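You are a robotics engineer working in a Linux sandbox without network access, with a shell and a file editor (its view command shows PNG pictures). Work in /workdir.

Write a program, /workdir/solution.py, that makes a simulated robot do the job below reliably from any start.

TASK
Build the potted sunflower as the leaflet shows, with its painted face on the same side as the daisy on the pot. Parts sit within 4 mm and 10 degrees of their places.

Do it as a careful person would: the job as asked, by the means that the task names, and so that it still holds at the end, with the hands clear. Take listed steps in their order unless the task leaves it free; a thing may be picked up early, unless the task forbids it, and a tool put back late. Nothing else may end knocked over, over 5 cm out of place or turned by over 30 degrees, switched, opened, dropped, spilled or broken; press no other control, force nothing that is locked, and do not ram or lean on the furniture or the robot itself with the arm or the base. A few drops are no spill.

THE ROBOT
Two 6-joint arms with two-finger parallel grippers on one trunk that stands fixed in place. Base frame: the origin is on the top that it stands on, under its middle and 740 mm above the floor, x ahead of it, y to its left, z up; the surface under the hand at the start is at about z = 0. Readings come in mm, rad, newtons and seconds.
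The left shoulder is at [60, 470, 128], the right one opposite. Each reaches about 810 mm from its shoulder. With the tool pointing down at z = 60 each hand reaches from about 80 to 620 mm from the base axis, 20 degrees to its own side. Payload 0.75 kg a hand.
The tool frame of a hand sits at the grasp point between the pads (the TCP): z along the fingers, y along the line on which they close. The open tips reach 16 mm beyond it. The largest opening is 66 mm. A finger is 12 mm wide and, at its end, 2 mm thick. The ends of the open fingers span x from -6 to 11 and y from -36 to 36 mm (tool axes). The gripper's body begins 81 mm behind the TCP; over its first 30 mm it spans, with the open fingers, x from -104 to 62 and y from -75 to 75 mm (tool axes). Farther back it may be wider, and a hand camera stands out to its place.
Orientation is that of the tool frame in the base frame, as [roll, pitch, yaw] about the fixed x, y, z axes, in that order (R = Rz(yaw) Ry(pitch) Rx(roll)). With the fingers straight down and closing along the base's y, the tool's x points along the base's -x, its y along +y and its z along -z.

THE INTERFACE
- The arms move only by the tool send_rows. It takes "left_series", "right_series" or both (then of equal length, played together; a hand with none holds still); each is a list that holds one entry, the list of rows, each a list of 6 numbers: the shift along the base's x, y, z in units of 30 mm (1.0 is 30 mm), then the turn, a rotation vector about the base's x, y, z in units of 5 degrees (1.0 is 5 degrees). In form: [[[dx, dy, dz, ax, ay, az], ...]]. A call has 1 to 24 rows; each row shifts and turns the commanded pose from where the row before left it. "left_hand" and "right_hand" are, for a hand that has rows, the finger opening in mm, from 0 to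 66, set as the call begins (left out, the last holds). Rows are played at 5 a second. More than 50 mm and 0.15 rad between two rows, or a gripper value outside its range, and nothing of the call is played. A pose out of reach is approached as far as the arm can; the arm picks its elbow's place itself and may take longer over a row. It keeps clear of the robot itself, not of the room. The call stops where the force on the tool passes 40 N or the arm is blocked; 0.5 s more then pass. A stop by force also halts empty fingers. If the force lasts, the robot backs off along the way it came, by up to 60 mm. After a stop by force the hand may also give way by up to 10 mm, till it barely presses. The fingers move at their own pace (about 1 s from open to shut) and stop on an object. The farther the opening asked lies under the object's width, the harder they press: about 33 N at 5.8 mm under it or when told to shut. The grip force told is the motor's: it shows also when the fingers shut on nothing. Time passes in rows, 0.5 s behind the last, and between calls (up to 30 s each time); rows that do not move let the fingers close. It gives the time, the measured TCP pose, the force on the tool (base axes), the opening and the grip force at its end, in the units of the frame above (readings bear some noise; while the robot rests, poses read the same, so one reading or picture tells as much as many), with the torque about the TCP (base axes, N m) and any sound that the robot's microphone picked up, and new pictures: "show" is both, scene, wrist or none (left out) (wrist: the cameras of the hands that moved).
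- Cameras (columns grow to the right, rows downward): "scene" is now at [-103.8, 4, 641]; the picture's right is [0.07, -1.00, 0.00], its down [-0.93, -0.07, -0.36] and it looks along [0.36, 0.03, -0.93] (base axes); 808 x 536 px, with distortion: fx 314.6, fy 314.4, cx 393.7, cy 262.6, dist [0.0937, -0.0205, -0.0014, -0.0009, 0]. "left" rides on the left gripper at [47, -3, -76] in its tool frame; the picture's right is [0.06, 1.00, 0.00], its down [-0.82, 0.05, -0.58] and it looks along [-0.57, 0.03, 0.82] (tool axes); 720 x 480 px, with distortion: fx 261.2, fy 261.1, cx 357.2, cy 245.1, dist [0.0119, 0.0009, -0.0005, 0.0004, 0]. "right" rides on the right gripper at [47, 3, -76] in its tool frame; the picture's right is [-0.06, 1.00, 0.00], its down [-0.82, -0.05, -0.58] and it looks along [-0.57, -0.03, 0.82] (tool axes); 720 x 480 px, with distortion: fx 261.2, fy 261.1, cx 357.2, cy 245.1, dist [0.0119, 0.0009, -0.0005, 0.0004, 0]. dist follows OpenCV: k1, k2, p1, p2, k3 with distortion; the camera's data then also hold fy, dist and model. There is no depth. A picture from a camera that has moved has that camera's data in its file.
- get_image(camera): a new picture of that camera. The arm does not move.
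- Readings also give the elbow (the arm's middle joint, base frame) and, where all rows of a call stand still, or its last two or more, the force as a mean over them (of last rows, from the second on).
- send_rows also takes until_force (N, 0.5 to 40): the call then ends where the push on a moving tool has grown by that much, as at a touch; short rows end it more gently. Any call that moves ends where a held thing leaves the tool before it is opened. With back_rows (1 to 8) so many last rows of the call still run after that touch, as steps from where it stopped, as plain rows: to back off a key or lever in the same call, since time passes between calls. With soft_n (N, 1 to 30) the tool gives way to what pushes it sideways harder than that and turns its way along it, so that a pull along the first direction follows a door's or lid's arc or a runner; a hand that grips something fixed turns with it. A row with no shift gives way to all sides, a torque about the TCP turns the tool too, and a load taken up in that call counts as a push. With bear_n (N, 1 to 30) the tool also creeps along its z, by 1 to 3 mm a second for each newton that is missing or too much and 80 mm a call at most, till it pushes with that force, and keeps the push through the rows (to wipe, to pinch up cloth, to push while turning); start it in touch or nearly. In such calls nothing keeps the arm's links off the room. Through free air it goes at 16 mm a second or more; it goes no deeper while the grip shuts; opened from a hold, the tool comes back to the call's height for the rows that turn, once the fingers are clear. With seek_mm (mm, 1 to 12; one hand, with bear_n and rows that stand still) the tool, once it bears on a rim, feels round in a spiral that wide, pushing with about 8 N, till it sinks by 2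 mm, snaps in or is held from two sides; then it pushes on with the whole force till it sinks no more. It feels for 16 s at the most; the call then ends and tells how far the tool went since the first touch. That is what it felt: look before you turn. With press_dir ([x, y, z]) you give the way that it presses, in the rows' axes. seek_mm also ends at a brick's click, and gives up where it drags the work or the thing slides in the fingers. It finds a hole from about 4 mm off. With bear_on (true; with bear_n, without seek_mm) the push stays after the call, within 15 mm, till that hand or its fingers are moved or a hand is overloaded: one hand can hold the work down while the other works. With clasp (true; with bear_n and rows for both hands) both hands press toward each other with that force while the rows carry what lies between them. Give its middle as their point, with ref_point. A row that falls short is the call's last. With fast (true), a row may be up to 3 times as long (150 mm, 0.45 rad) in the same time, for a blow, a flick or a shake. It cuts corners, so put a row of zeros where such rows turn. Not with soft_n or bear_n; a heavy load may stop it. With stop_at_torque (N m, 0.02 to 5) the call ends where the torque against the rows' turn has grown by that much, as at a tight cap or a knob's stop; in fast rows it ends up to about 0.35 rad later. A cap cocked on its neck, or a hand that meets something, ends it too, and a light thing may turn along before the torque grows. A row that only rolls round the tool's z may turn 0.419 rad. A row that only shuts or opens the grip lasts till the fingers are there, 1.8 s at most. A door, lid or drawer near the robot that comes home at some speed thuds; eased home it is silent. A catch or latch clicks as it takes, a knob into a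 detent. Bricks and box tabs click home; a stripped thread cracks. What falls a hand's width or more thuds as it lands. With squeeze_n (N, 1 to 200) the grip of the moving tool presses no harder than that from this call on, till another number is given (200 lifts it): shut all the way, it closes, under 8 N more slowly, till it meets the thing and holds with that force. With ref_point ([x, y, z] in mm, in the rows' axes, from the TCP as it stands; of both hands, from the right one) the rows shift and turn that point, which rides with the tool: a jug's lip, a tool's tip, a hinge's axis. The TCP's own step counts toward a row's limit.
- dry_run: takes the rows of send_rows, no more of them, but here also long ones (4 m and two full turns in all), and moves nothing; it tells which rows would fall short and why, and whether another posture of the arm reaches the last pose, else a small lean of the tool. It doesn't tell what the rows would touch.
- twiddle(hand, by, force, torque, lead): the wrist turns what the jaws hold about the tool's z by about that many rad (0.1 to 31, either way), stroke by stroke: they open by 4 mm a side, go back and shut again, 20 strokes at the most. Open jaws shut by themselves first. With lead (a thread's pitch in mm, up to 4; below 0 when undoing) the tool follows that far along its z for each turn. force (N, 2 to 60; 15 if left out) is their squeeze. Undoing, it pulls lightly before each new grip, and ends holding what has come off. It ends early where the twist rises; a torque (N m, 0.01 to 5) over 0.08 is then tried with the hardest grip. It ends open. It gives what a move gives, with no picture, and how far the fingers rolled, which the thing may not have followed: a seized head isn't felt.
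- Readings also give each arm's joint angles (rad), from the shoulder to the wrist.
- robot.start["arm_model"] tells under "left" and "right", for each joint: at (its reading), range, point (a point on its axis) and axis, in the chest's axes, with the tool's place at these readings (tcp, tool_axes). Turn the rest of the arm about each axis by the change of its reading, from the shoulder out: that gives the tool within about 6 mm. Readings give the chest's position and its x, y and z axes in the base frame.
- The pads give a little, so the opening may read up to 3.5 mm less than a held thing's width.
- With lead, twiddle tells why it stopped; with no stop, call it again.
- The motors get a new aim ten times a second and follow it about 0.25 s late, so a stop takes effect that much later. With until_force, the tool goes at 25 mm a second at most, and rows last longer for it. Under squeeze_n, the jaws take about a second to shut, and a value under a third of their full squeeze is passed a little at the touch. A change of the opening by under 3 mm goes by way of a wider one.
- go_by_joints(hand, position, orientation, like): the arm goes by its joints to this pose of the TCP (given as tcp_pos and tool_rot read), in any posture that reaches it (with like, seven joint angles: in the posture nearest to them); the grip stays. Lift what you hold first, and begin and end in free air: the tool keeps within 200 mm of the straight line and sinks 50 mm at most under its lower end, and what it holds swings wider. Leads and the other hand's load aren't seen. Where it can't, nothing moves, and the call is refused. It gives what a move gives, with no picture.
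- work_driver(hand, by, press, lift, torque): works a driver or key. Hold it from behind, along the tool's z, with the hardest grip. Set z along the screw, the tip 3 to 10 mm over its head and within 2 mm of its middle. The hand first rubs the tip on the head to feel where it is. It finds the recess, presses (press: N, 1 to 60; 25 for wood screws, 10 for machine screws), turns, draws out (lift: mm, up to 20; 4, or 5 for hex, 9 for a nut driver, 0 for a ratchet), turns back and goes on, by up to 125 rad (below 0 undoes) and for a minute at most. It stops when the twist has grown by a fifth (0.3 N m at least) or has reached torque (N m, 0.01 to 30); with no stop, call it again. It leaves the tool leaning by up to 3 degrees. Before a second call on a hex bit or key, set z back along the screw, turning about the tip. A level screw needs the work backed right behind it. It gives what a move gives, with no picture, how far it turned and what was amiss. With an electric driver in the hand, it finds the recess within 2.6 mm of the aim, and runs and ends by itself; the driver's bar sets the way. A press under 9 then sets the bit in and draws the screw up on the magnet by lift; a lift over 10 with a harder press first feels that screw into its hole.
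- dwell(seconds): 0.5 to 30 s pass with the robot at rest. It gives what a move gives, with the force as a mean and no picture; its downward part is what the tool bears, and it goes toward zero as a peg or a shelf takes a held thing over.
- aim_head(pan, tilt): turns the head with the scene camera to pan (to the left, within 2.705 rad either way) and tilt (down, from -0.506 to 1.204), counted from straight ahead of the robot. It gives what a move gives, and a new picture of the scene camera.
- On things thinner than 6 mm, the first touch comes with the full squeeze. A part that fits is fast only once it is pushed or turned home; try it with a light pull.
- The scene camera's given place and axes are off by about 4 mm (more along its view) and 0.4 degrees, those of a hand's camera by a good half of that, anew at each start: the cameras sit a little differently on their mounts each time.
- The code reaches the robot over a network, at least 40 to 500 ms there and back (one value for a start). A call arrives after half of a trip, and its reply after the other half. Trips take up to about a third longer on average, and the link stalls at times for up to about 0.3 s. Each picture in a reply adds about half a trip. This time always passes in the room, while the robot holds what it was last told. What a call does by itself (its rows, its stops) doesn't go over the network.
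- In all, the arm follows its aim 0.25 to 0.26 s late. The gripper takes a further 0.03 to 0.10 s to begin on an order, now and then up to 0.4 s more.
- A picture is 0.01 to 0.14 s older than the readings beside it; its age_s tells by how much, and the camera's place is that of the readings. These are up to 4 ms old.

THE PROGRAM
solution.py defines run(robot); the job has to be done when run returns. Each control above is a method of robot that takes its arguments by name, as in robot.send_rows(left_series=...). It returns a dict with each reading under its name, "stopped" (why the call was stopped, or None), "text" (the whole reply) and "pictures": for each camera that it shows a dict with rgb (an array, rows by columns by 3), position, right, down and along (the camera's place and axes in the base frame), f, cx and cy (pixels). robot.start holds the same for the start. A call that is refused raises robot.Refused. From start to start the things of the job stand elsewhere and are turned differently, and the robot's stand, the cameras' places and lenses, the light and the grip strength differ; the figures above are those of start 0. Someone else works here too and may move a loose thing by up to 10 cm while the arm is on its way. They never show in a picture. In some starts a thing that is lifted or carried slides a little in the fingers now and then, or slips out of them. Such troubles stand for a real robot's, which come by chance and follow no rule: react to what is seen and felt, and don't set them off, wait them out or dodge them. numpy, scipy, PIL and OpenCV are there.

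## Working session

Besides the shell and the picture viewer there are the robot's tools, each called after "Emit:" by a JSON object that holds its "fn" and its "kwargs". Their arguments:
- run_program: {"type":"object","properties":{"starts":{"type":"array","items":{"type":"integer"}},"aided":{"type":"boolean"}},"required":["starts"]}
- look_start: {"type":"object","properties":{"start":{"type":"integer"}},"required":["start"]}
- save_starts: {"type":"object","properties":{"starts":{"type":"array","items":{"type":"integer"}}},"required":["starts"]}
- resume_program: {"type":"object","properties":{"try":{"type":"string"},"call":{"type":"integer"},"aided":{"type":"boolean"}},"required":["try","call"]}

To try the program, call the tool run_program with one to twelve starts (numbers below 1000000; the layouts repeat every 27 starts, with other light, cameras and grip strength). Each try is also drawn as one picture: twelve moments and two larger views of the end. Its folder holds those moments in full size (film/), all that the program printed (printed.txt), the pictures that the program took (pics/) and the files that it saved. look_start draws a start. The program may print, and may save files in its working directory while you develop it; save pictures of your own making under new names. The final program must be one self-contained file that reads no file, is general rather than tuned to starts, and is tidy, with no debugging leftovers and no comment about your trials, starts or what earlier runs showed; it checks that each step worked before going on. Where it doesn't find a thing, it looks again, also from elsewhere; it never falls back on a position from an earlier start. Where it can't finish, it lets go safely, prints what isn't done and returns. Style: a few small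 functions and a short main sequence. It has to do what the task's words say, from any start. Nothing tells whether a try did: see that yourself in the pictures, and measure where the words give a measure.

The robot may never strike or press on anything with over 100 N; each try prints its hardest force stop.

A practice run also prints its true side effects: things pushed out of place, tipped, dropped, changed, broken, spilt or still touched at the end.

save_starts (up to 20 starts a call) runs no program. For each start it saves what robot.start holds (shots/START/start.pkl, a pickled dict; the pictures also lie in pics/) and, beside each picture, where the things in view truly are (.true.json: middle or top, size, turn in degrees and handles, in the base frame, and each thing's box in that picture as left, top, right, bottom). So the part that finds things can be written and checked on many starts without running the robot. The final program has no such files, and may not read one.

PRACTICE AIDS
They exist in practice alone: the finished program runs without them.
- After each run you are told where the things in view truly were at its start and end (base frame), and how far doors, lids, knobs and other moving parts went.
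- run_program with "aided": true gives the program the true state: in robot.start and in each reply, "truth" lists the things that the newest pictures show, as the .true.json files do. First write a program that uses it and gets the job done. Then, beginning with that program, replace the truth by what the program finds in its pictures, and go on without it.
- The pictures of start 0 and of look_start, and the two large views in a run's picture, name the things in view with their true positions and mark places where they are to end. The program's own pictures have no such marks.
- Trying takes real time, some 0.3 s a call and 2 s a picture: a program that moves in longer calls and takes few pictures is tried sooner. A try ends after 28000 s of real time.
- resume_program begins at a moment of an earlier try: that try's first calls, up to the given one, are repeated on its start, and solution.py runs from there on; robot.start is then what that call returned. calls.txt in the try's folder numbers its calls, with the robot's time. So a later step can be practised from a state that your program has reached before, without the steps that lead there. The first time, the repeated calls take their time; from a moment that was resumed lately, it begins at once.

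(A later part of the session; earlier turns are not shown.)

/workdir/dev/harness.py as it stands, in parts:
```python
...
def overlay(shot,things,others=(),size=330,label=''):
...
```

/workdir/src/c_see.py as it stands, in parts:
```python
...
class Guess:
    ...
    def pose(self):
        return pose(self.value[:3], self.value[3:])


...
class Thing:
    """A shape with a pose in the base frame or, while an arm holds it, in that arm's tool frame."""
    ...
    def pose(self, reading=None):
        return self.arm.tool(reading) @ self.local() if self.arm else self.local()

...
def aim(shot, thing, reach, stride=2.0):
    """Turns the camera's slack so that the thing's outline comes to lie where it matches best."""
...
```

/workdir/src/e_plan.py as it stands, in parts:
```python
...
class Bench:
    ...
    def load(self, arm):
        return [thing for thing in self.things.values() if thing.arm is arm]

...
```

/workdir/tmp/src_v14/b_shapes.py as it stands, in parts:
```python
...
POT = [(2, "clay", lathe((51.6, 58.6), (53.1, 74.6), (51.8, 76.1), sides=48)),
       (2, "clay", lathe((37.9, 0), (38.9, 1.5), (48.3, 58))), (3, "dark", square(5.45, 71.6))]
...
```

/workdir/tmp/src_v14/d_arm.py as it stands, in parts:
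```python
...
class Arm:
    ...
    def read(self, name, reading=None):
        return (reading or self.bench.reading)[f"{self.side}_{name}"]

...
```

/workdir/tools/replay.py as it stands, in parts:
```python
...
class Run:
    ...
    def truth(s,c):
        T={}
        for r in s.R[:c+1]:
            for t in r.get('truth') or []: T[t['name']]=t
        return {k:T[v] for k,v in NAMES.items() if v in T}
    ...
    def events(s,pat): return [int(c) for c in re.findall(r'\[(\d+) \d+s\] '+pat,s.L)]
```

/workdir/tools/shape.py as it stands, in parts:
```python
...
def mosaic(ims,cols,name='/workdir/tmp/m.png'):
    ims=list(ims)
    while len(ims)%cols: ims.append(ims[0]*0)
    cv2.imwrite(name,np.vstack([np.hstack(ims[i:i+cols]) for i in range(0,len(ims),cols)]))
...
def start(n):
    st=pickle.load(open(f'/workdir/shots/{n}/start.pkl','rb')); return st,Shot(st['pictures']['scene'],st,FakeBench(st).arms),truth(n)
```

Emit:
{"fn": "run_program", "kwargs": {"starts": [39,40,42,43,45,52], "aided": true}}

```text
start 39: the program ran to its end; ended at 195 s after 71 calls; force stops 0; side effects: none; picture: runs/020_start39/film.png
truly, at the start (base frame, mm): daisy pot middle [146.0, 58.0, 36.0], turned 146.0 degrees; square stem middle [198.0, -115.0, 86.0], turned -90.0 degrees; leaf pair middle [236.0, -311.0, 16.0], turned 176.0 degrees; disc clip middle [74.0, -158.0, 30.0], turned 164.0 degrees; sunflower disc middle [170.0, 223.0, 70.0], turned -115.0 degrees; sunflower leaflet middle [390.0, 57.0, 133.0], turned -94.0 degrees; sunflower disc holder middle [172.0, 222.0, 16.0], turned -115.0 degrees; flower parts board middle [148.0, -170.0, 20.0], turned -90.0 degrees
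truly, at the end (base frame, mm): daisy pot middle [146.0, 58.0, 36.0], turned 146.0 degrees; square stem middle [198.0, -115.0, 86.0], turned -90.0 degrees; leaf pair middle [236.0, -311.0, 16.0], turned 176.0 degrees; disc clip middle [74.0, -158.0, 30.0], turned 164.0 degrees; sunflower disc middle [170.0, 223.0, 70.0], turned -115.0 degrees; sunflower disc holder middle [172.0, 222.0, 16.0], turned -115.0 degrees; brush box middle [270.0, -723.0, 10.0], turned 1.0 degrees; flower parts board middle [148.0, -170.0, 20.0], turned -90.0 degrees; sunflower leaflet middle [390.0, 57.0, 133.0], turned -94.0 degrees
.py", line 1235, in persist
    job(bench, *arguments)
    ~~~^^^^^^^^^^^^^^^^^^^
  File "solution.py", line 1285, in g
    try: r=f(*a,**k)
           ~^^^^^^^^
  File "solution.py", line 1200, in prepare
    sights = measure_pot(bench)
  File "solution.py", line 1285, in g
    try: r=f(*a,**k)
           ~^^^^^^^^
  File "solution.py", line 901, in measure_pot
    fit([(shot, hole) for shot in shots], [hole.doubt(Guess([0.01, 0.01, 30, 0.01, 0.01, 0.01]))], bench.things.values(), [2] * 8)
    ~~~^^^^^^^^^^^^^^^^^^^^^^^^^^^^^^^^^^^^^^^^^^^^^^^^^^^^^^^^^^^^^^^^^^^^^^^^^^^^^^^^^^^^^^^^^^^^^^^^^^^^^^^^^^^^^^^^^^^^^^^^^^^
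TypeError: fit() takes from 2 to 3 positional arguments but 4 were given

t 194.5 calls 71 cpu 42

start 40: the program ran to its end; ended at 456 s after 181 calls; force stops 0; side effects: none; picture: runs/020_start40/film.png
truly, at the start (base frame, mm): daisy pot middle [164.0, 26.0, 36.0], turned -76.0 degrees; square stem middle [194.0, -105.0, 86.0], turned -89.0 degrees; leaf pair middle [189.0, -248.0, 25.0], turned -176.0 degrees; disc clip middle [320.0, -350.0, 21.0], turned -101.0 degrees; sunflower disc middle [154.0, 258.0, 70.0], turned -122.0 degrees; sunflower leaflet middle [380.0, 133.0, 133.0], turned -92.0 degrees; flower parts board middle [144.0, -160.0, 20.0], turned -89.0 degrees; sunflower disc holder middle [156.0, 257.0, 16.0], turned -122.0 degrees
truly, at the end (base frame, mm): daisy pot middle [164.0, 26.0, 36.0], turned -76.0 degrees; square stem middle [194.0, -105.0, 86.0], turned -89.0 degrees; leaf pair middle [189.0, -248.0, 25.0], turned -176.0 degrees; disc clip middle [320.0, -350.0, 21.0], turned -101.0 degrees; sunflower disc middle [154.0, 258.0, 70.0], turned -122.0 degrees; sunflower disc holder middle [156.0, 257.0, 16.0], turned -122.0 degrees; sunflower leaflet middle [380.0, 133.0, 133.0], turned -92.0 degrees; brush box middle [270.0, -723.0, 10.0], turned 1.0 degrees; flower parts board middle [144.0, -160.0, 20.0], turned -89.0 degrees
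the pot is not where it was seen
the pot is not where it was seen
.py", line 1235, in persist
    job(bench, *arguments)
    ~~~^^^^^^^^^^^^^^^^^^^
  File "solution.py", line 1285, in g
    try: r=f(*a,**k)
           ~^^^^^^^^
  File "solution.py", line 1200, in prepare
    sights = measure_pot(bench)
  File "solution.py", line 1285, in g
    try: r=f(*a,**k)
           ~^^^^^^^^
  File "solution.py", line 901, in measure_pot
    fit([(shot, hole) for shot in shots], [hole.doubt(Guess([0.01, 0.01, 30, 0.01, 0.01, 0.01]))], bench.things.values(), [2] * 8)
    ~~~^^^^^^^^^^^^^^^^^^^^^^^^^^^^^^^^^^^^^^^^^^^^^^^^^^^^^^^^^^^^^^^^^^^^^^^^^^^^^^^^^^^^^^^^^^^^^^^^^^^^^^^^^^^^^^^^^^^^^^^^^^^
TypeError: fit() takes from 2 to 3 positional arguments but 4 were given

t 456.3 calls 181 cpu 85

start 42: the program ran to its end; ended at 186 s after 66 calls; force stops 0; side effects: none; picture: runs/020_start42/film.png
truly, at the start (base frame, mm): daisy pot middle [152.0, 24.0, 36.0], turned 168.0 degrees; square stem middle [194.0, -111.0, 86.0], turned -93.0 degrees; leaf pair middle [208.0, -304.0, 16.0], turned 4.0 degrees; disc clip middle [93.0, -214.0, 30.0], turned -166.0 degrees; sunflower disc middle [209.0, 224.0, 70.0], turned -82.0 degrees; sunflower leaflet middle [385.0, 96.0, 133.0], turned -90.0 degrees; sunflower disc holder middle [211.0, 225.0, 16.0], turned -82.0 degrees; flower parts board middle [141.0, -163.0, 20.0], turned -93.0 degrees
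truly, at the end (base frame, mm): daisy pot middle [152.0, 24.0, 36.0], turned 168.0 degrees; square stem middle [194.0, -111.0, 86.0], turned -93.0 degrees; leaf pair middle [208.0, -304.0, 16.0], turned 4.0 degrees; disc clip middle [93.0, -214.0, 30.0], turned -166.0 degrees; sunflower disc middle [209.0, 224.0, 70.0], turned -82.0 degrees; sunflower disc holder middle [211.0, 225.0, 16.0], turned -82.0 degrees; brush box middle [270.0, -723.0, 10.0], turned 1.0 degrees; sunflower leaflet middle [385.0, 96.0, 133.0], turned -90.0 degrees; flower parts board middle [141.0, -163.0, 20.0], turned -93.0 degrees
.py", line 1235, in persist
    job(bench, *arguments)
    ~~~^^^^^^^^^^^^^^^^^^^
  File "solution.py", line 1285, in g
    try: r=f(*a,**k)
           ~^^^^^^^^
  File "solution.py", line 1200, in prepare
    sights = measure_pot(bench)
  File "solution.py", line 1285, in g
    try: r=f(*a,**k)
           ~^^^^^^^^
  File "solution.py", line 901, in measure_pot
    fit([(shot, hole) for shot in shots], [hole.doubt(Guess([0.01, 0.01, 30, 0.01, 0.01, 0.01]))], bench.things.values(), [2] * 8)
    ~~~^^^^^^^^^^^^^^^^^^^^^^^^^^^^^^^^^^^^^^^^^^^^^^^^^^^^^^^^^^^^^^^^^^^^^^^^^^^^^^^^^^^^^^^^^^^^^^^^^^^^^^^^^^^^^^^^^^^^^^^^^^^
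TypeError: fit() takes from 2 to 3 positional arguments but 4 were given

t 186.1 calls 66 cpu 41

start 43: the program ran to its end; ended at 173 s after 64 calls; force stops 0; side effects: none; picture: runs/020_start43/film.png
truly, at the start (base frame, mm): daisy pot middle [169.0, 51.0, 36.0], turned -147.0 degrees; square stem middle [209.0, -120.0, 86.0], turned -89.0 degrees; leaf pair middle [24.0, -224.0, 16.0], turned -65.0 degrees; disc clip middle [183.0, -180.0, 30.0], turned 36.0 degrees; sunflower disc middle [164.0, 226.0, 70.0], turned -124.0 degrees; sunflower leaflet middle [384.0, 17.0, 133.0], turned -90.0 degrees; sunflower disc holder middle [166.0, 225.0, 16.0], turned -124.0 degrees; flower parts board middle [159.0, -175.0, 20.0], turned -89.0 degrees
truly, at the end (base frame, mm): daisy pot middle [169.0, 51.0, 36.0], turned -147.0 degrees; square stem middle [209.0, -120.0, 86.0], turned -89.0 degrees; leaf pair middle [24.0, -224.0, 16.0], turned -65.0 degrees; disc clip middle [183.0, -180.0, 30.0], turned 36.0 degrees; sunflower disc middle [164.0, 226.0, 70.0], turned -124.0 degrees; sunflower disc holder middle [166.0, 225.0, 16.0], turned -124.0 degrees; brush box middle [270.0, -723.0, 10.0], turned 1.0 degrees; flower parts board middle [159.0, -175.0, 20.0], turned -89.0 degrees
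.py", line 1235, in persist
    job(bench, *arguments)
    ~~~^^^^^^^^^^^^^^^^^^^
  File "solution.py", line 1285, in g
    try: r=f(*a,**k)
           ~^^^^^^^^
  File "solution.py", line 1200, in prepare
    sights = measure_pot(bench)
  File "solution.py", line 1285, in g
    try: r=f(*a,**k)
           ~^^^^^^^^
  File "solution.py", line 901, in measure_pot
    fit([(shot, hole) for shot in shots], [hole.doubt(Guess([0.01, 0.01, 30, 0.01, 0.01, 0.01]))], bench.things.values(), [2] * 8)
    ~~~^^^^^^^^^^^^^^^^^^^^^^^^^^^^^^^^^^^^^^^^^^^^^^^^^^^^^^^^^^^^^^^^^^^^^^^^^^^^^^^^^^^^^^^^^^^^^^^^^^^^^^^^^^^^^^^^^^^^^^^^^^^
TypeError: fit() takes from 2 to 3 positional arguments but 4 were given

t 172.7 calls 64 cpu 43

start 45: the program ran to its end; ended at 192 s after 68 calls; force stops 0; side effects: none; picture: runs/020_start45/film.png
truly, at the start (base frame, mm): daisy pot middle [177.0, 40.0, 36.0], turned -116.0 degrees; square stem middle [198.0, -115.0, 86.0], turned -90.0 degrees; leaf pair middle [37.0, -164.0, 19.0], turned 32.0 degrees; disc clip middle [205.0, -187.0, 30.0], turned 39.0 degrees; sunflower disc middle [126.0, 240.0, 70.0], turned -73.0 degrees; sunflower leaflet middle [384.0, 48.0, 133.0], turned -90.0 degrees; flower parts board middle [148.0, -170.0, 20.0], turned -90.0 degrees; sunflower disc holder middle [128.0, 241.0, 16.0], turned -73.0 degrees
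truly, at the end (base frame, mm): daisy pot middle [177.0, 40.0, 36.0], turned -116.0 degrees; square stem middle [198.0, -115.0, 86.0], turned -90.0 degrees; leaf pair middle [37.0, -164.0, 19.0], turned 32.0 degrees; disc clip middle [205.0, -187.0, 30.0], turned 39.0 degrees; sunflower disc middle [126.0, 240.0, 70.0], turned -73.0 degrees; sunflower disc holder middle [128.0, 241.0, 16.0], turned -73.0 degrees; brush box middle [270.0, -723.0, 10.0], turned 1.0 degrees; flower parts board middle [148.0, -170.0, 20.0], turned -90.0 degrees; sunflower leaflet middle [384.0, 48.0, 133.0], turned -90.0 degrees
.py", line 1235, in persist
    job(bench, *arguments)
    ~~~^^^^^^^^^^^^^^^^^^^
  File "solution.py", line 1285, in g
    try: r=f(*a,**k)
           ~^^^^^^^^
  File "solution.py", line 1200, in prepare
    sights = measure_pot(bench)
  File "solution.py", line 1285, in g
    try: r=f(*a,**k)
           ~^^^^^^^^
  File "solution.py", line 901, in measure_pot
    fit([(shot, hole) for shot in shots], [hole.doubt(Guess([0.01, 0.01, 30, 0.01, 0.01, 0.01]))], bench.things.values(), [2] * 8)
    ~~~^^^^^^^^^^^^^^^^^^^^^^^^^^^^^^^^^^^^^^^^^^^^^^^^^^^^^^^^^^^^^^^^^^^^^^^^^^^^^^^^^^^^^^^^^^^^^^^^^^^^^^^^^^^^^^^^^^^^^^^^^^^
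TypeError: fit() takes from 2 to 3 positional arguments but 4 were given

t 191.5 calls 68 cpu 45

start 52: the program ran to its end; ended at 178 s after 66 calls; force stops 0; side effects: none; picture: runs/020_start52/film.png
truly, at the start (base frame, mm): daisy pot middle [187.0, 35.0, 36.0], turned -99.0 degrees; square stem middle [195.0, -123.0, 86.0], turned -93.0 degrees; leaf pair middle [56.0, -136.0, 25.0], turned 179.0 degrees; disc clip middle [156.0, -309.0, 19.0], turned 92.0 degrees; sunflower disc middle [198.0, 291.0, 70.0], turned -57.0 degrees; sunflower leaflet middle [386.0, 43.0, 133.0], turned -88.0 degrees; flower parts board middle [142.0, -175.0, 20.0], turned -93.0 degrees; sunflower disc holder middle [200.0, 292.0, 16.0], turned -57.0 degrees
truly, at the end (base frame, mm): daisy pot middle [187.0, 35.0, 36.0], turned -99.0 degrees; square stem middle [195.0, -123.0, 86.0], turned -93.0 degrees; leaf pair middle [56.0, -136.0, 25.0], turned 179.0 degrees; disc clip middle [156.0, -309.0, 19.0], turned 92.0 degrees; sunflower disc middle [198.0, 291.0, 70.0], turned -57.0 degrees; sunflower disc holder middle [200.0, 292.0, 16.0], turned -57.0 degrees; brush box middle [270.0, -723.0, 10.0], turned 1.0 degrees; flower parts board middle [142.0, -175.0, 20.0], turned -93.0 degrees
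.py", line 1235, in persist
    job(bench, *arguments)
    ~~~^^^^^^^^^^^^^^^^^^^
  File "solution.py", line 1285, in g
    try: r=f(*a,**k)
           ~^^^^^^^^
  File "solution.py", line 1200, in prepare
    sights = measure_pot(bench)
  File "solution.py", line 1285, in g
    try: r=f(*a,**k)
           ~^^^^^^^^
  File "solution.py", line 901, in measure_pot
    fit([(shot, hole) for shot in shots], [hole.doubt(Guess([0.01, 0.01, 30, 0.01, 0.01, 0.01]))], bench.things.values(), [2] * 8)
    ~~~^^^^^^^^^^^^^^^^^^^^^^^^^^^^^^^^^^^^^^^^^^^^^^^^^^^^^^^^^^^^^^^^^^^^^^^^^^^^^^^^^^^^^^^^^^^^^^^^^^^^^^^^^^^^^^^^^^^^^^^^^^^
TypeError: fit() takes from 2 to 3 positional arguments but 4 were given

t 177.6 calls 66 cpu 36
```

```bash
cd /workdir && sed -i 's/bench.things.values(), \[2\] \* 8)/bench.things.values(), reaches=[2] * 8)/' src/f_find.py && head -14 runs/020_start40/log.txt | cut -c1-330; cat > tmp/t46.py <<'E'
exec(open('/workdir/tools/replay.py').read())
r=Run(sys.argv[1]); b=r.b; ims=[]
for c in r.events(r'!! measure_pot'):
    shots=r.shots(c,4); T=r.truth(c)['pot']
    for s in shots:
        pot=Thing(POT,pose(T['yaw']*Z,(T['centre']+r.off)*[1,1,0])); sc=aim(s,pot,25,3); ims.append(overlay(s,[pot],size=400,label=f'{c} {s.arm.side} {sc:.2f}'))
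mosaic(ims,4)
E
sed -i "s/s.off=np.array(re.findall(r'(?:tie_arms|measure_pot) \\\\\[\\\\\] \\\\S+  pot\\\\\[(\[-\\\\d. \]+)\\\\\]',L)\[-1\]/s.off=np.array((['0 0 0']+re.findall(r'(?:tie_arms|measure_pot) \\\\[\\\\] \\\\S+  pot\\\\[([-\\\\d. ]+)\\\\]',L))[-1]/" tools/replay.py; grep -n "s.off" tools/replay.py; python3 tmp/t46.py runs/020_start40
```

```text
[0 0s] recover [] 0.0s 
[1 1s] survey [] 2.4s  leaflet[ 3.4  8.7 -0.5]y-1.0t0.0/0
[6 10s] survey [] 8.2s  leaflet[ 3.4  8.7 -0.5]y-1.0t0.0/0 pot[4.4 7.2 2. ]y76.0t0.0/0 disc[ 2.3 13.4  0. ]y-2.0t0.0/93 leaves[ 6.9  7.5 -2.4]y8.0t24.0/0 stem[-0.2  8.6  0. ]y89.0t0.0/0 clip[ 3.5 10.5  3.5]y-179.0t0.0/0
[56 134s] !! measure_pot Trouble('the pot is not where it was seen')
[56 134s] !! prepare Trouble('the pot is not where it was seen')
[56 134s] recover [] 0.0s 
[57 136s] survey [] 1.4s  leaflet[ 3.4  8.6 -0.5]y-1.0t0.0/0 pot[4.4 7.2 2. ]y76.0t0.0/0 disc[ 2.3 13.4  0. ]y-2.0t0.0/93 leaves[ 6.9  7.5 -2.4]y8.0t24.0/0 stem[-0.2  8.6  0. ]y89.0t0.0/0 clip[ 3.5 10.5  3.5]y-179.0t0.0/0
[61 150s] survey [] 5.7s  leaflet[ 3.5  8.8 -0.5]y-1.0t0.0/0 pot[3.9 6.9 2. ]y76.0t0.0/0 disc[ 2.2 13.2  0. ]y-2.0t0.0/93 leaves[ 6.3  3.4 -5.4]y176.0t0.0/0 stem[-0.7  8.8  0. ]y89.0t0.0/0 clip[ 3.6 10.5  3.5]y-179.0t0.0/0
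[116 286s] !! measure_pot Trouble('the pot is not where it was seen')
[116 286s] !! prepare Trouble('the pot is not where it was seen')
[116 286s] recover [] 0.0s 
[117 287s] survey [] 1.1s  leaflet[ 3.5  8.7 -0.5]y-1.0t0.0/0 pot[3.9 6.9 2. ]y76.0t0.0/0 disc[ 2.2 13.2  0. ]y-2.0t0.0/93 leaves[ 6.3  3.4 -5.4]y176.0t0.0/0 stem[-0.7  8.8  0. ]y89.0t0.0/0 clip[ 3.6 10.5  3.5]y-179.0t0.0/0
[120 293s] survey [] 5.6s  leaflet[ 3.6  8.8 -0.5]y-1.0t0.0/0 pot[4.5 7.  2. ]y76.0t0.0/0 disc[ 2.4 13.5  0. ]y-2.0t0.0/93 leaves[ 6.3  7.5 -5.4]y176.0t0.0/0 stem[-0.3  8.7  0. ]y89.0t0.0/0 clip[ 3.6 10.5  3.5]y-179.0t0.0/0
[181 456s] fit measure_pot ['hand', 'pot'] 244/284 141/180 176/182 179/200 188/195 233/255 165/190 215/232 185/190 260/272 142/166 169/203 217/225 117/196 238/255 158/223 214/231 143/213 [-0.  -0.  -0.6 -4.3 -6.4 -0. ] [-1.1 -0.2  0.3  2.4  0.8  4.4] [ 0.   0.3  0.   0.3 -0.2  0.4] [-1.1 -0.4 -0.   1.9  1.2  3.5] [ 0.  -0.1  0. 
11:        s.off=np.array((['0 0 0']+re.findall(r'(?:tie_arms|measure_pot) \[\] \S+  pot\[([-\d. ]+)\]',L))[-1].split(),float)*[1,1,0]
```

View /workdir/tmp/m.png

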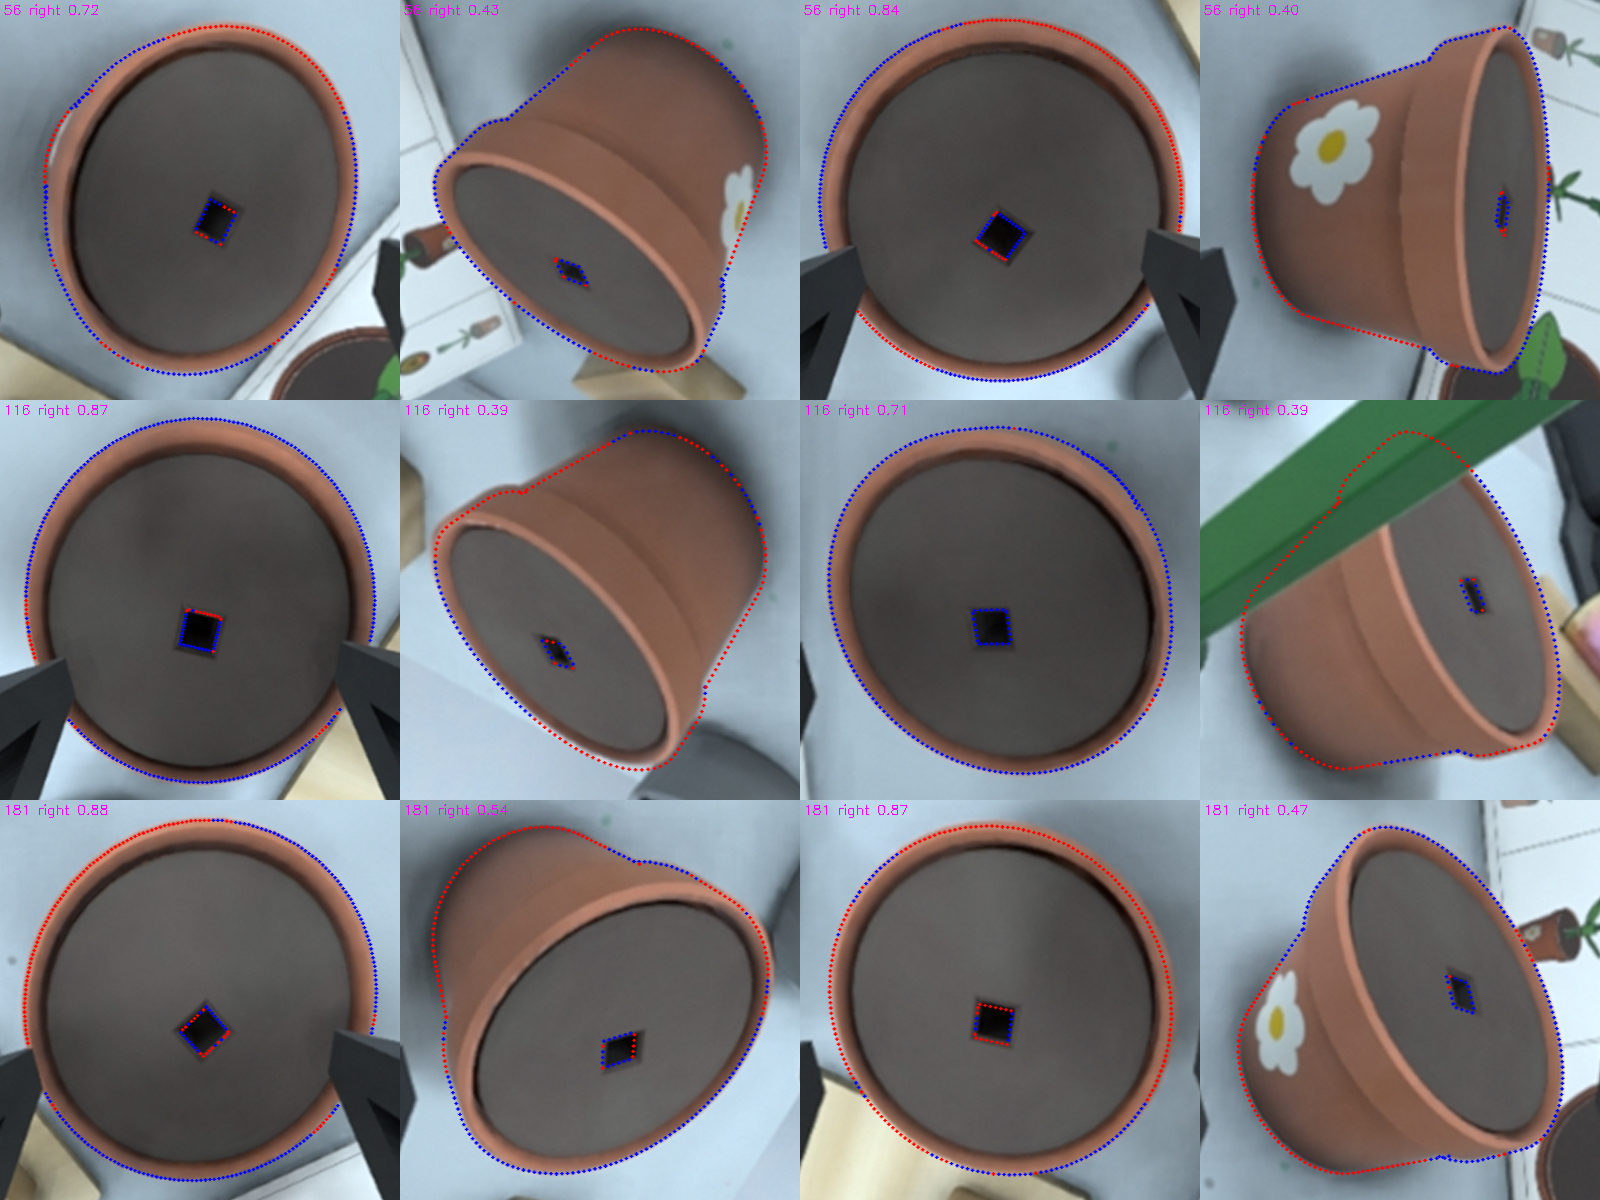

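Emit:
{"fn": "save_starts", "kwargs": {"starts": [1000,1001,1002,1003,1004,1005,1006,1007,1008,1009,1010,1011,1012,1013,1014,1015,1016,1017,1018,1019]}}

```text
shots/1000: start.pkl, pics/000_scene.true.json, pics/000_right.true.json, pics/000_left.true.json
shots/1001: start.pkl, pics/000_scene.true.json, pics/000_right.true.json, pics/000_left.true.json
shots/1002: start.pkl, pics/000_scene.true.json, pics/000_right.true.json, pics/000_left.true.json
shots/1003: start.pkl, pics/000_scene.true.json, pics/000_right.true.json, pics/000_left.true.json
shots/1004: start.pkl, pics/000_scene.true.json, pics/000_right.true.json, pics/000_left.true.json
shots/1005: start.pkl, pics/000_scene.true.json, pics/000_right.true.json, pics/000_left.true.json
shots/1006: start.pkl, pics/000_scene.true.json, pics/000_right.true.json, pics/000_left.true.json
shots/1007: start.pkl, pics/000_scene.true.json, pics/000_right.true.json, pics/000_left.true.json
shots/1008: start.pkl, pics/000_scene.true.json, pics/000_right.true.json, pics/000_left.true.json
shots/1009: start.pkl, pics/000_scene.true.json, pics/000_right.true.json, pics/000_left.true.json
shots/1010: start.pkl, pics/000_scene.true.json, pics/000_right.true.json, pics/000_left.true.json
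shots/1011: start.pkl, pics/000_scene.true.json, pics/000_right.true.json, pics/000_left.true.json
shots/1012: start.pkl, pics/000_scene.true.json, pics/000_right.true.json, pics/000_left.true.json
shots/1013: start.pkl, pics/000_scene.true.json, pics/000_right.true.json, pics/000_left.true.json
shots/1014: start.pkl, pics/000_scene.true.json, pics/000_right.true.json, pics/000_left.true.json
shots/1015: start.pkl, pics/000_scene.true.json, pics/000_right.true.json, pics/000_left.true.json
shots/1016: start.pkl, pics/000_scene.true.json, pics/000_right.true.json, pics/000_left.true.json
shots/1017: start.pkl, pics/000_scene.true.json, pics/000_right.true.json, pics/000_left.true.json
shots/1018: start.pkl, pics/000_scene.true.json, pics/000_right.true.json, pics/000_left.true.json
shots/1019: start.pkl, pics/000_scene.true.json, pics/000_right.true.json, pics/000_left.true.json
```

Emit:
{"fn": "save_starts", "kwargs": {"starts": [1020,1021,1022,1023,1024,1025,1026,1027,1028,1029,1030,1031,1032,1033,1034,1035,1036,1037,1038,1039]}}

```text
shots/1020: start.pkl, pics/000_scene.true.json, pics/000_right.true.json, pics/000_left.true.json
shots/1021: start.pkl, pics/000_scene.true.json, pics/000_right.true.json, pics/000_left.true.json
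shots/1022: start.pkl, pics/000_scene.true.json, pics/000_right.true.json, pics/000_left.true.json
shots/1023: start.pkl, pics/000_scene.true.json, pics/000_right.true.json, pics/000_left.true.json
shots/1024: start.pkl, pics/000_scene.true.json, pics/000_right.true.json, pics/000_left.true.json
shots/1025: start.pkl, pics/000_scene.true.json, pics/000_right.true.json, pics/000_left.true.json
shots/1026: start.pkl, pics/000_scene.true.json, pics/000_right.true.json, pics/000_left.true.json
shots/1027: start.pkl, pics/000_scene.true.json, pics/000_right.true.json, pics/000_left.true.json
shots/1028: start.pkl, pics/000_scene.true.json, pics/000_right.true.json, pics/000_left.true.json
shots/1029: start.pkl, pics/000_scene.true.json, pics/000_right.true.json, pics/000_left.true.json
shots/1030: start.pkl, pics/000_scene.true.json, pics/000_right.true.json, pics/000_left.true.json
shots/1031: start.pkl, pics/000_scene.true.json, pics/000_right.true.json, pics/000_left.true.json
shots/1032: start.pkl, pics/000_scene.true.json, pics/000_right.true.json, pics/000_left.true.json
shots/1033: start.pkl, pics/000_scene.true.json, pics/000_right.true.json, pics/000_left.true.json
shots/1034: start.pkl, pics/000_scene.true.json, pics/000_right.true.json, pics/000_left.true.json
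shots/1035: start.pkl, pics/000_scene.true.json, pics/000_right.true.json, pics/000_left.true.json
shots/1036: start.pkl, pics/000_scene.true.json, pics/000_right.true.json, pics/000_left.true.json
shots/1037: start.pkl, pics/000_scene.true.json, pics/000_right.true.json, pics/000_left.true.json
shots/1038: start.pkl, pics/000_scene.true.json, pics/000_right.true.json, pics/000_left.true.json
shots/1039: start.pkl, pics/000_scene.true.json, pics/000_right.true.json, pics/000_left.true.json
```

```bash
cd /workdir && cat > tmp/t47.py <<'E'
import pickle,os,numpy as np,cv2,sys
np.set_printoptions(precision=2,suppress=True,linewidth=200)
def cast(rgb):
    l=np.log(rgb[::4,::4].reshape(-1,3)+1.); l=l[(l.min(1)>4)&(l.max(1)<5.5)]; return np.median(l-l[:,1:2],0)[[0,2]]
rows=[];ims=[]
for n in sorted(map(int,os.listdir('shots'))):
    st=pickle.load(open(f'shots/{n}/start.pkl','rb'))
    for c,p in st['pictures'].items():
        g=p['rgb'].mean(2).astype(np.float32); 
        rows.append((n,c,*cast(p['rgb']),np.median(g),np.median(abs(g-cv2.medianBlur(g,3))),np.percentile(np.hypot(cv2.Sobel(g,-1,1,0),cv2.Sobel(g,-1,0,1)),99.5),p['rgb']))
for c in('scene','left','right'):
    a=np.array([r[2:7] for r in rows if r[1]==c]); print(c,'min',a.min(0),'med',np.median(a,0),'max',a.max(0),'sd',a.std(0))
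for cams in (('scene',),('left','right')):
  rr=[r for r in rows if r[1] in cams]
  for key in (lambda r:r[2]-r[3],lambda r:r[2]+r[3],lambda r:r[4],lambda r:r[6]):
    s=sorted(rr,key=key)
    for r in (s[0],s[-1]): im=cv2.resize(r[7][...,::-1],(480,320),interpolation=cv2.INTER_AREA); cv2.putText(im,f'{r[0]} {r[1]} {np.array(r[2:7])}',(3,14),0,.45,(255,0,255),1); ims.append(im)
cv2.imwrite('tmp/m.png',np.vstack([np.hstack(ims[i:i+4]) for i in range(0,16,4)]))
for d in ('020_start40','019_start11','019_start8'):
    R=pickle.load(open(f'runs/{d}/log.pkl','rb'))
    for c in('scene','left','right'):
        a=np.array([cast(r['pictures'][c]['rgb']) for r in R if c in (r.get('pictures') or {})]); print(d,c,len(a),np.percentile(a,[0,10,50,90,100],axis=0).T.ravel())
E
python3 tmp/t47.py
```

```text
scene min [ -0.07  -0.11 141.33   0.33 433.17] med [  0.01  -0.05 180.33   0.33 566.38] max [  0.06   0.03 238.     0.33 682.93] sd [ 0.03  0.03 16.16  0.   54.8 ]
left min [ -0.11  -0.13 125.     0.33 329.09] med [  0.01  -0.06 161.33   0.33 540.91] max [  0.08   0.02 206.67   0.33 814.18] sd [ 0.03  0.03 16.34  0.   90.44]
right min [ -0.07  -0.14 140.     0.33 348.77] med [ -0.01  -0.04 181.33   0.33 536.05] max [  0.15   0.01 237.67   0.33 748.12] sd [ 0.04  0.03 17.3   0.   98.75]
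020_start40 scene 7 [-0.06 -0.06 -0.06 -0.06 -0.06  0.01  0.01  0.01  0.01  0.02]
020_start40 left 28 [-0.01 -0.01  0.    0.    0.   -0.02 -0.02 -0.01  0.    0.  ]
020_start40 right 26 [-0.13 -0.12 -0.11 -0.11 -0.09  0.05  0.06  0.07  0.07  0.07]
019_start11 scene 16 [-0.03 -0.03 -0.03 -0.03 -0.03 -0.01 -0.01 -0.01 -0.01 -0.01]
019_start11 left 64 [-0.03 -0.03 -0.02 -0.01  0.   -0.06 -0.04 -0.03 -0.03 -0.02]
019_start11 right 55 [-0.03 -0.02 -0.02  0.    0.02 -0.23 -0.08 -0.05 -0.05 -0.04]
019_start8 scene 26 [ 0.    0.    0.    0.    0.01 -0.06 -0.05 -0.05 -0.05 -0.05]
019_start8 left 36 [ 0.    0.01  0.02  0.03  0.03 -0.08 -0.07 -0.07 -0.06 -0.05]
019_start8 right 45 [-0.01 -0.01  0.01  0.02  0.03 -0.09 -0.08 -0.07 -0.07 -0.06]
```

View /workdir/tmp/m.png

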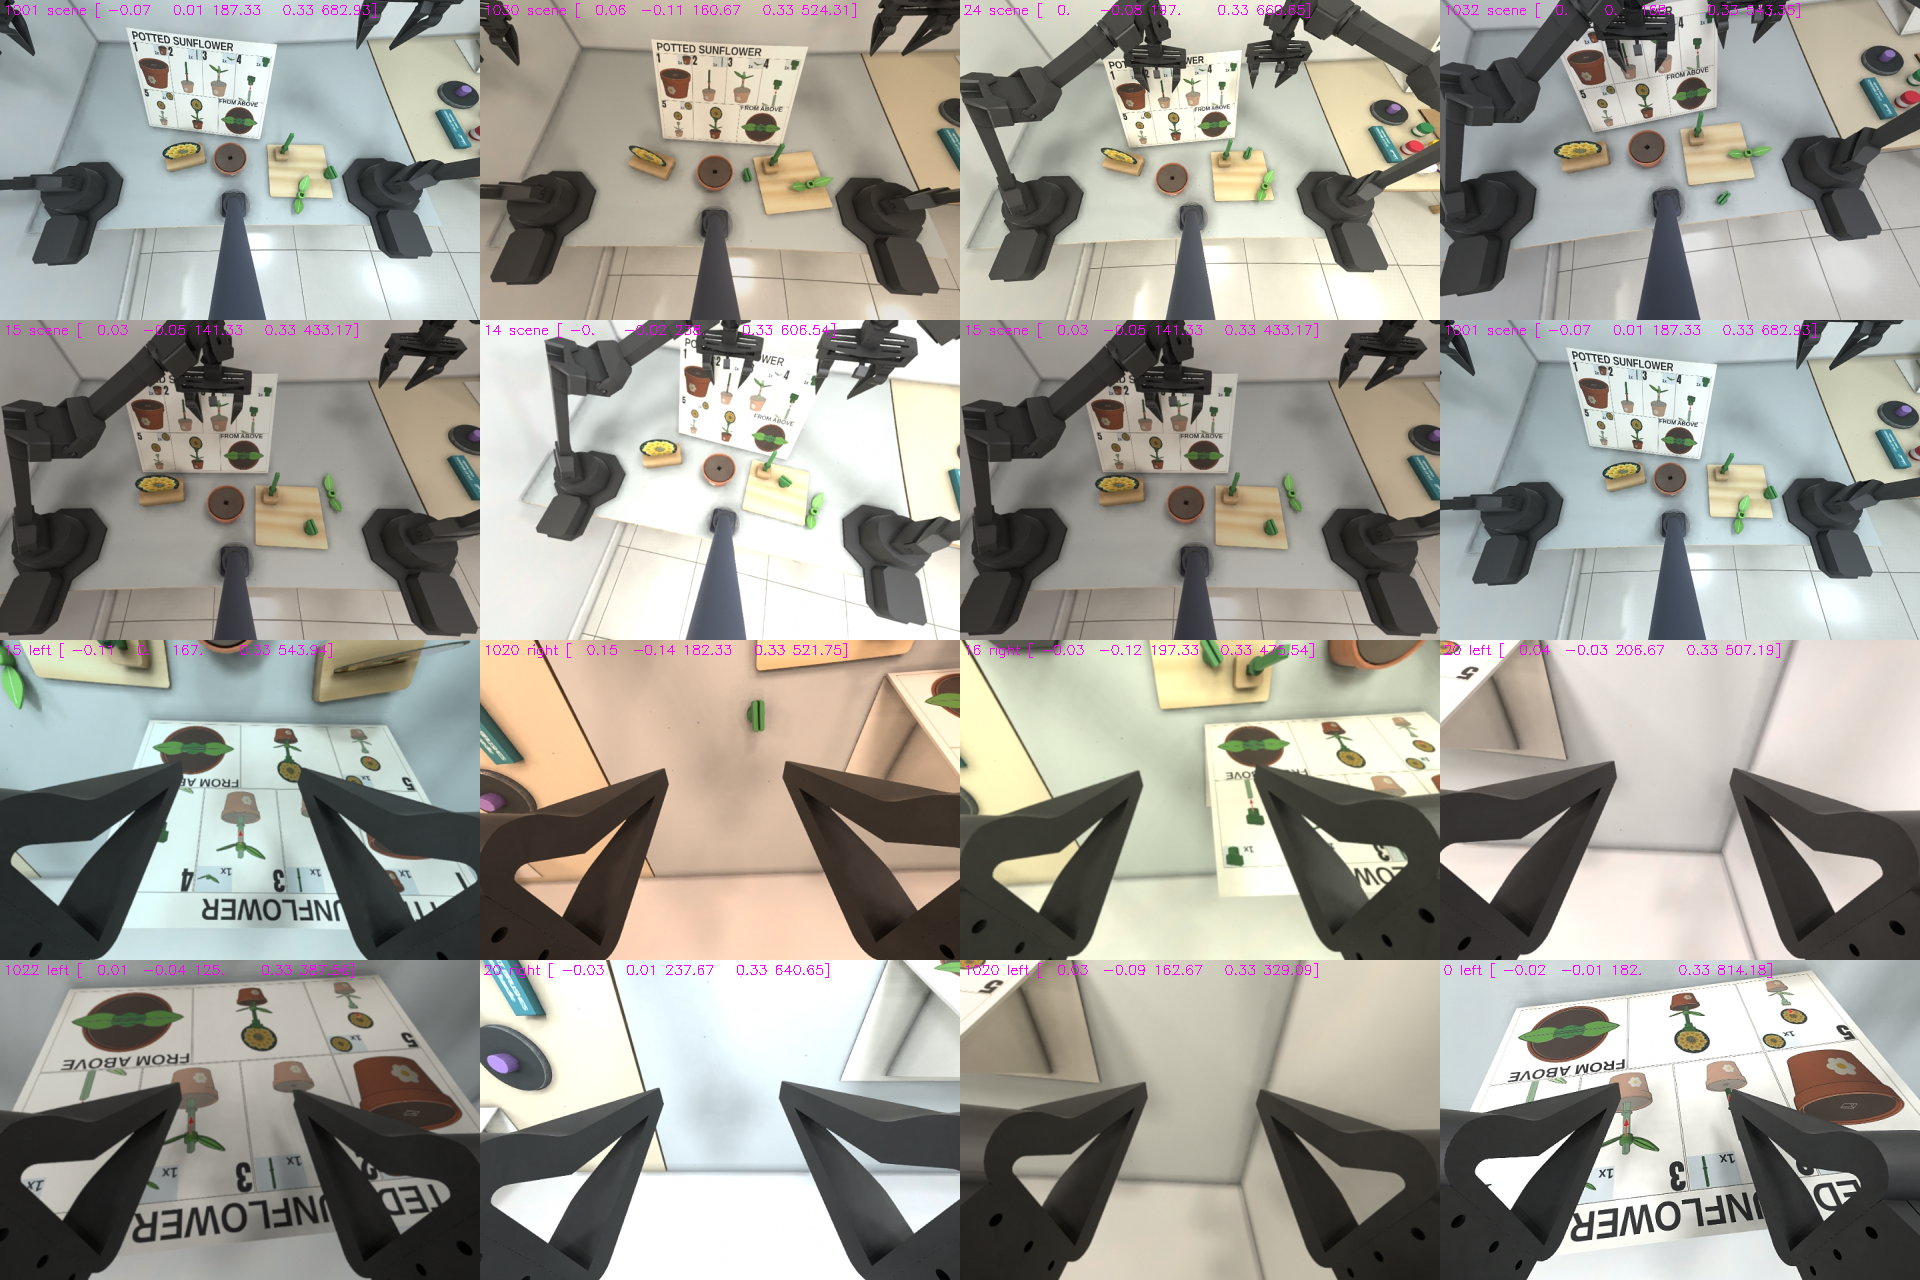

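```bash
cd /workdir && cat > tmp/t48.py <<'E'
import pickle,os,numpy as np,cv2,sys
np.set_printoptions(precision=3,suppress=True,linewidth=200)
def cast(rgb):
    px=rgb[(rgb.min(2)>30)&(rgb.max(2)<245)]; return np.log(np.median(px/px[:,1:2],0))[[0,2]]
D=[]
for n in sorted(map(int,os.listdir('shots'))):
    st=pickle.load(open(f'shots/{n}/start.pkl','rb'))
    for c in('left','right'):
        rgb=st['pictures'][c]['rgb']; f=rgb[330:440,150:190].reshape(-1,3); f=np.vstack([f,rgb[330:440,530:570].reshape(-1,3)]); f=f[f.max(1)<90].mean(0)
        D.append((n,*(cast(rgb)-np.log(f/f[1])[[0,2]])))
D=np.array(D); print(np.percentile(D[:,1:],[0,5,50,95,100],axis=0).T); print(D[np.argsort(D[:,2])[:5]])
E
python3 tmp/t48.py; grep -n "Shot(" src/*.py tools/*.py dev/*.py | cut -c1-170
```

```text
[[-0.056 -0.024 -0.007  0.01   0.023]
 [-0.025 -0.018 -0.     0.018  0.033]]
[[1009.       0.003   -0.025]
 [  22.      -0.005   -0.023]
 [1007.       0.023   -0.022]
 [  10.       0.004   -0.021]
 [1010.       0.018   -0.02 ]]
src/e_plan.py:44:        return [Shot(self.reading["pictures"][arm.side], self.reading, self.arms, arm) for arm in arms]
src/e_plan.py:48:        shot = Shot(self.reading["pictures"]["scene"], self.reading, self.arms)
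tools/fake.py:49:    b.call("send_rows", **{arm.side + "_series": [[[0] * 6]] for arm in arms}, show="wrist"); return [FakeShot(b,a) for a in arms]
tools/fake.py:50:def overview(b): b.call('aim_head'); return FakeShot(b,None)
tools/replay.py:21:                if a.side in (s.R[i].get('pictures') or {}): out.append(Shot(s.R[i]['pictures'][a.side],s.R[i],s.b.arms,a))
tools/shape.py:60:    st=pickle.load(open(f'/workdir/shots/{n}/start.pkl','rb')); return st,Shot(st['pictures']['scene'],st,FakeBench(st).arms),truth(n)
```

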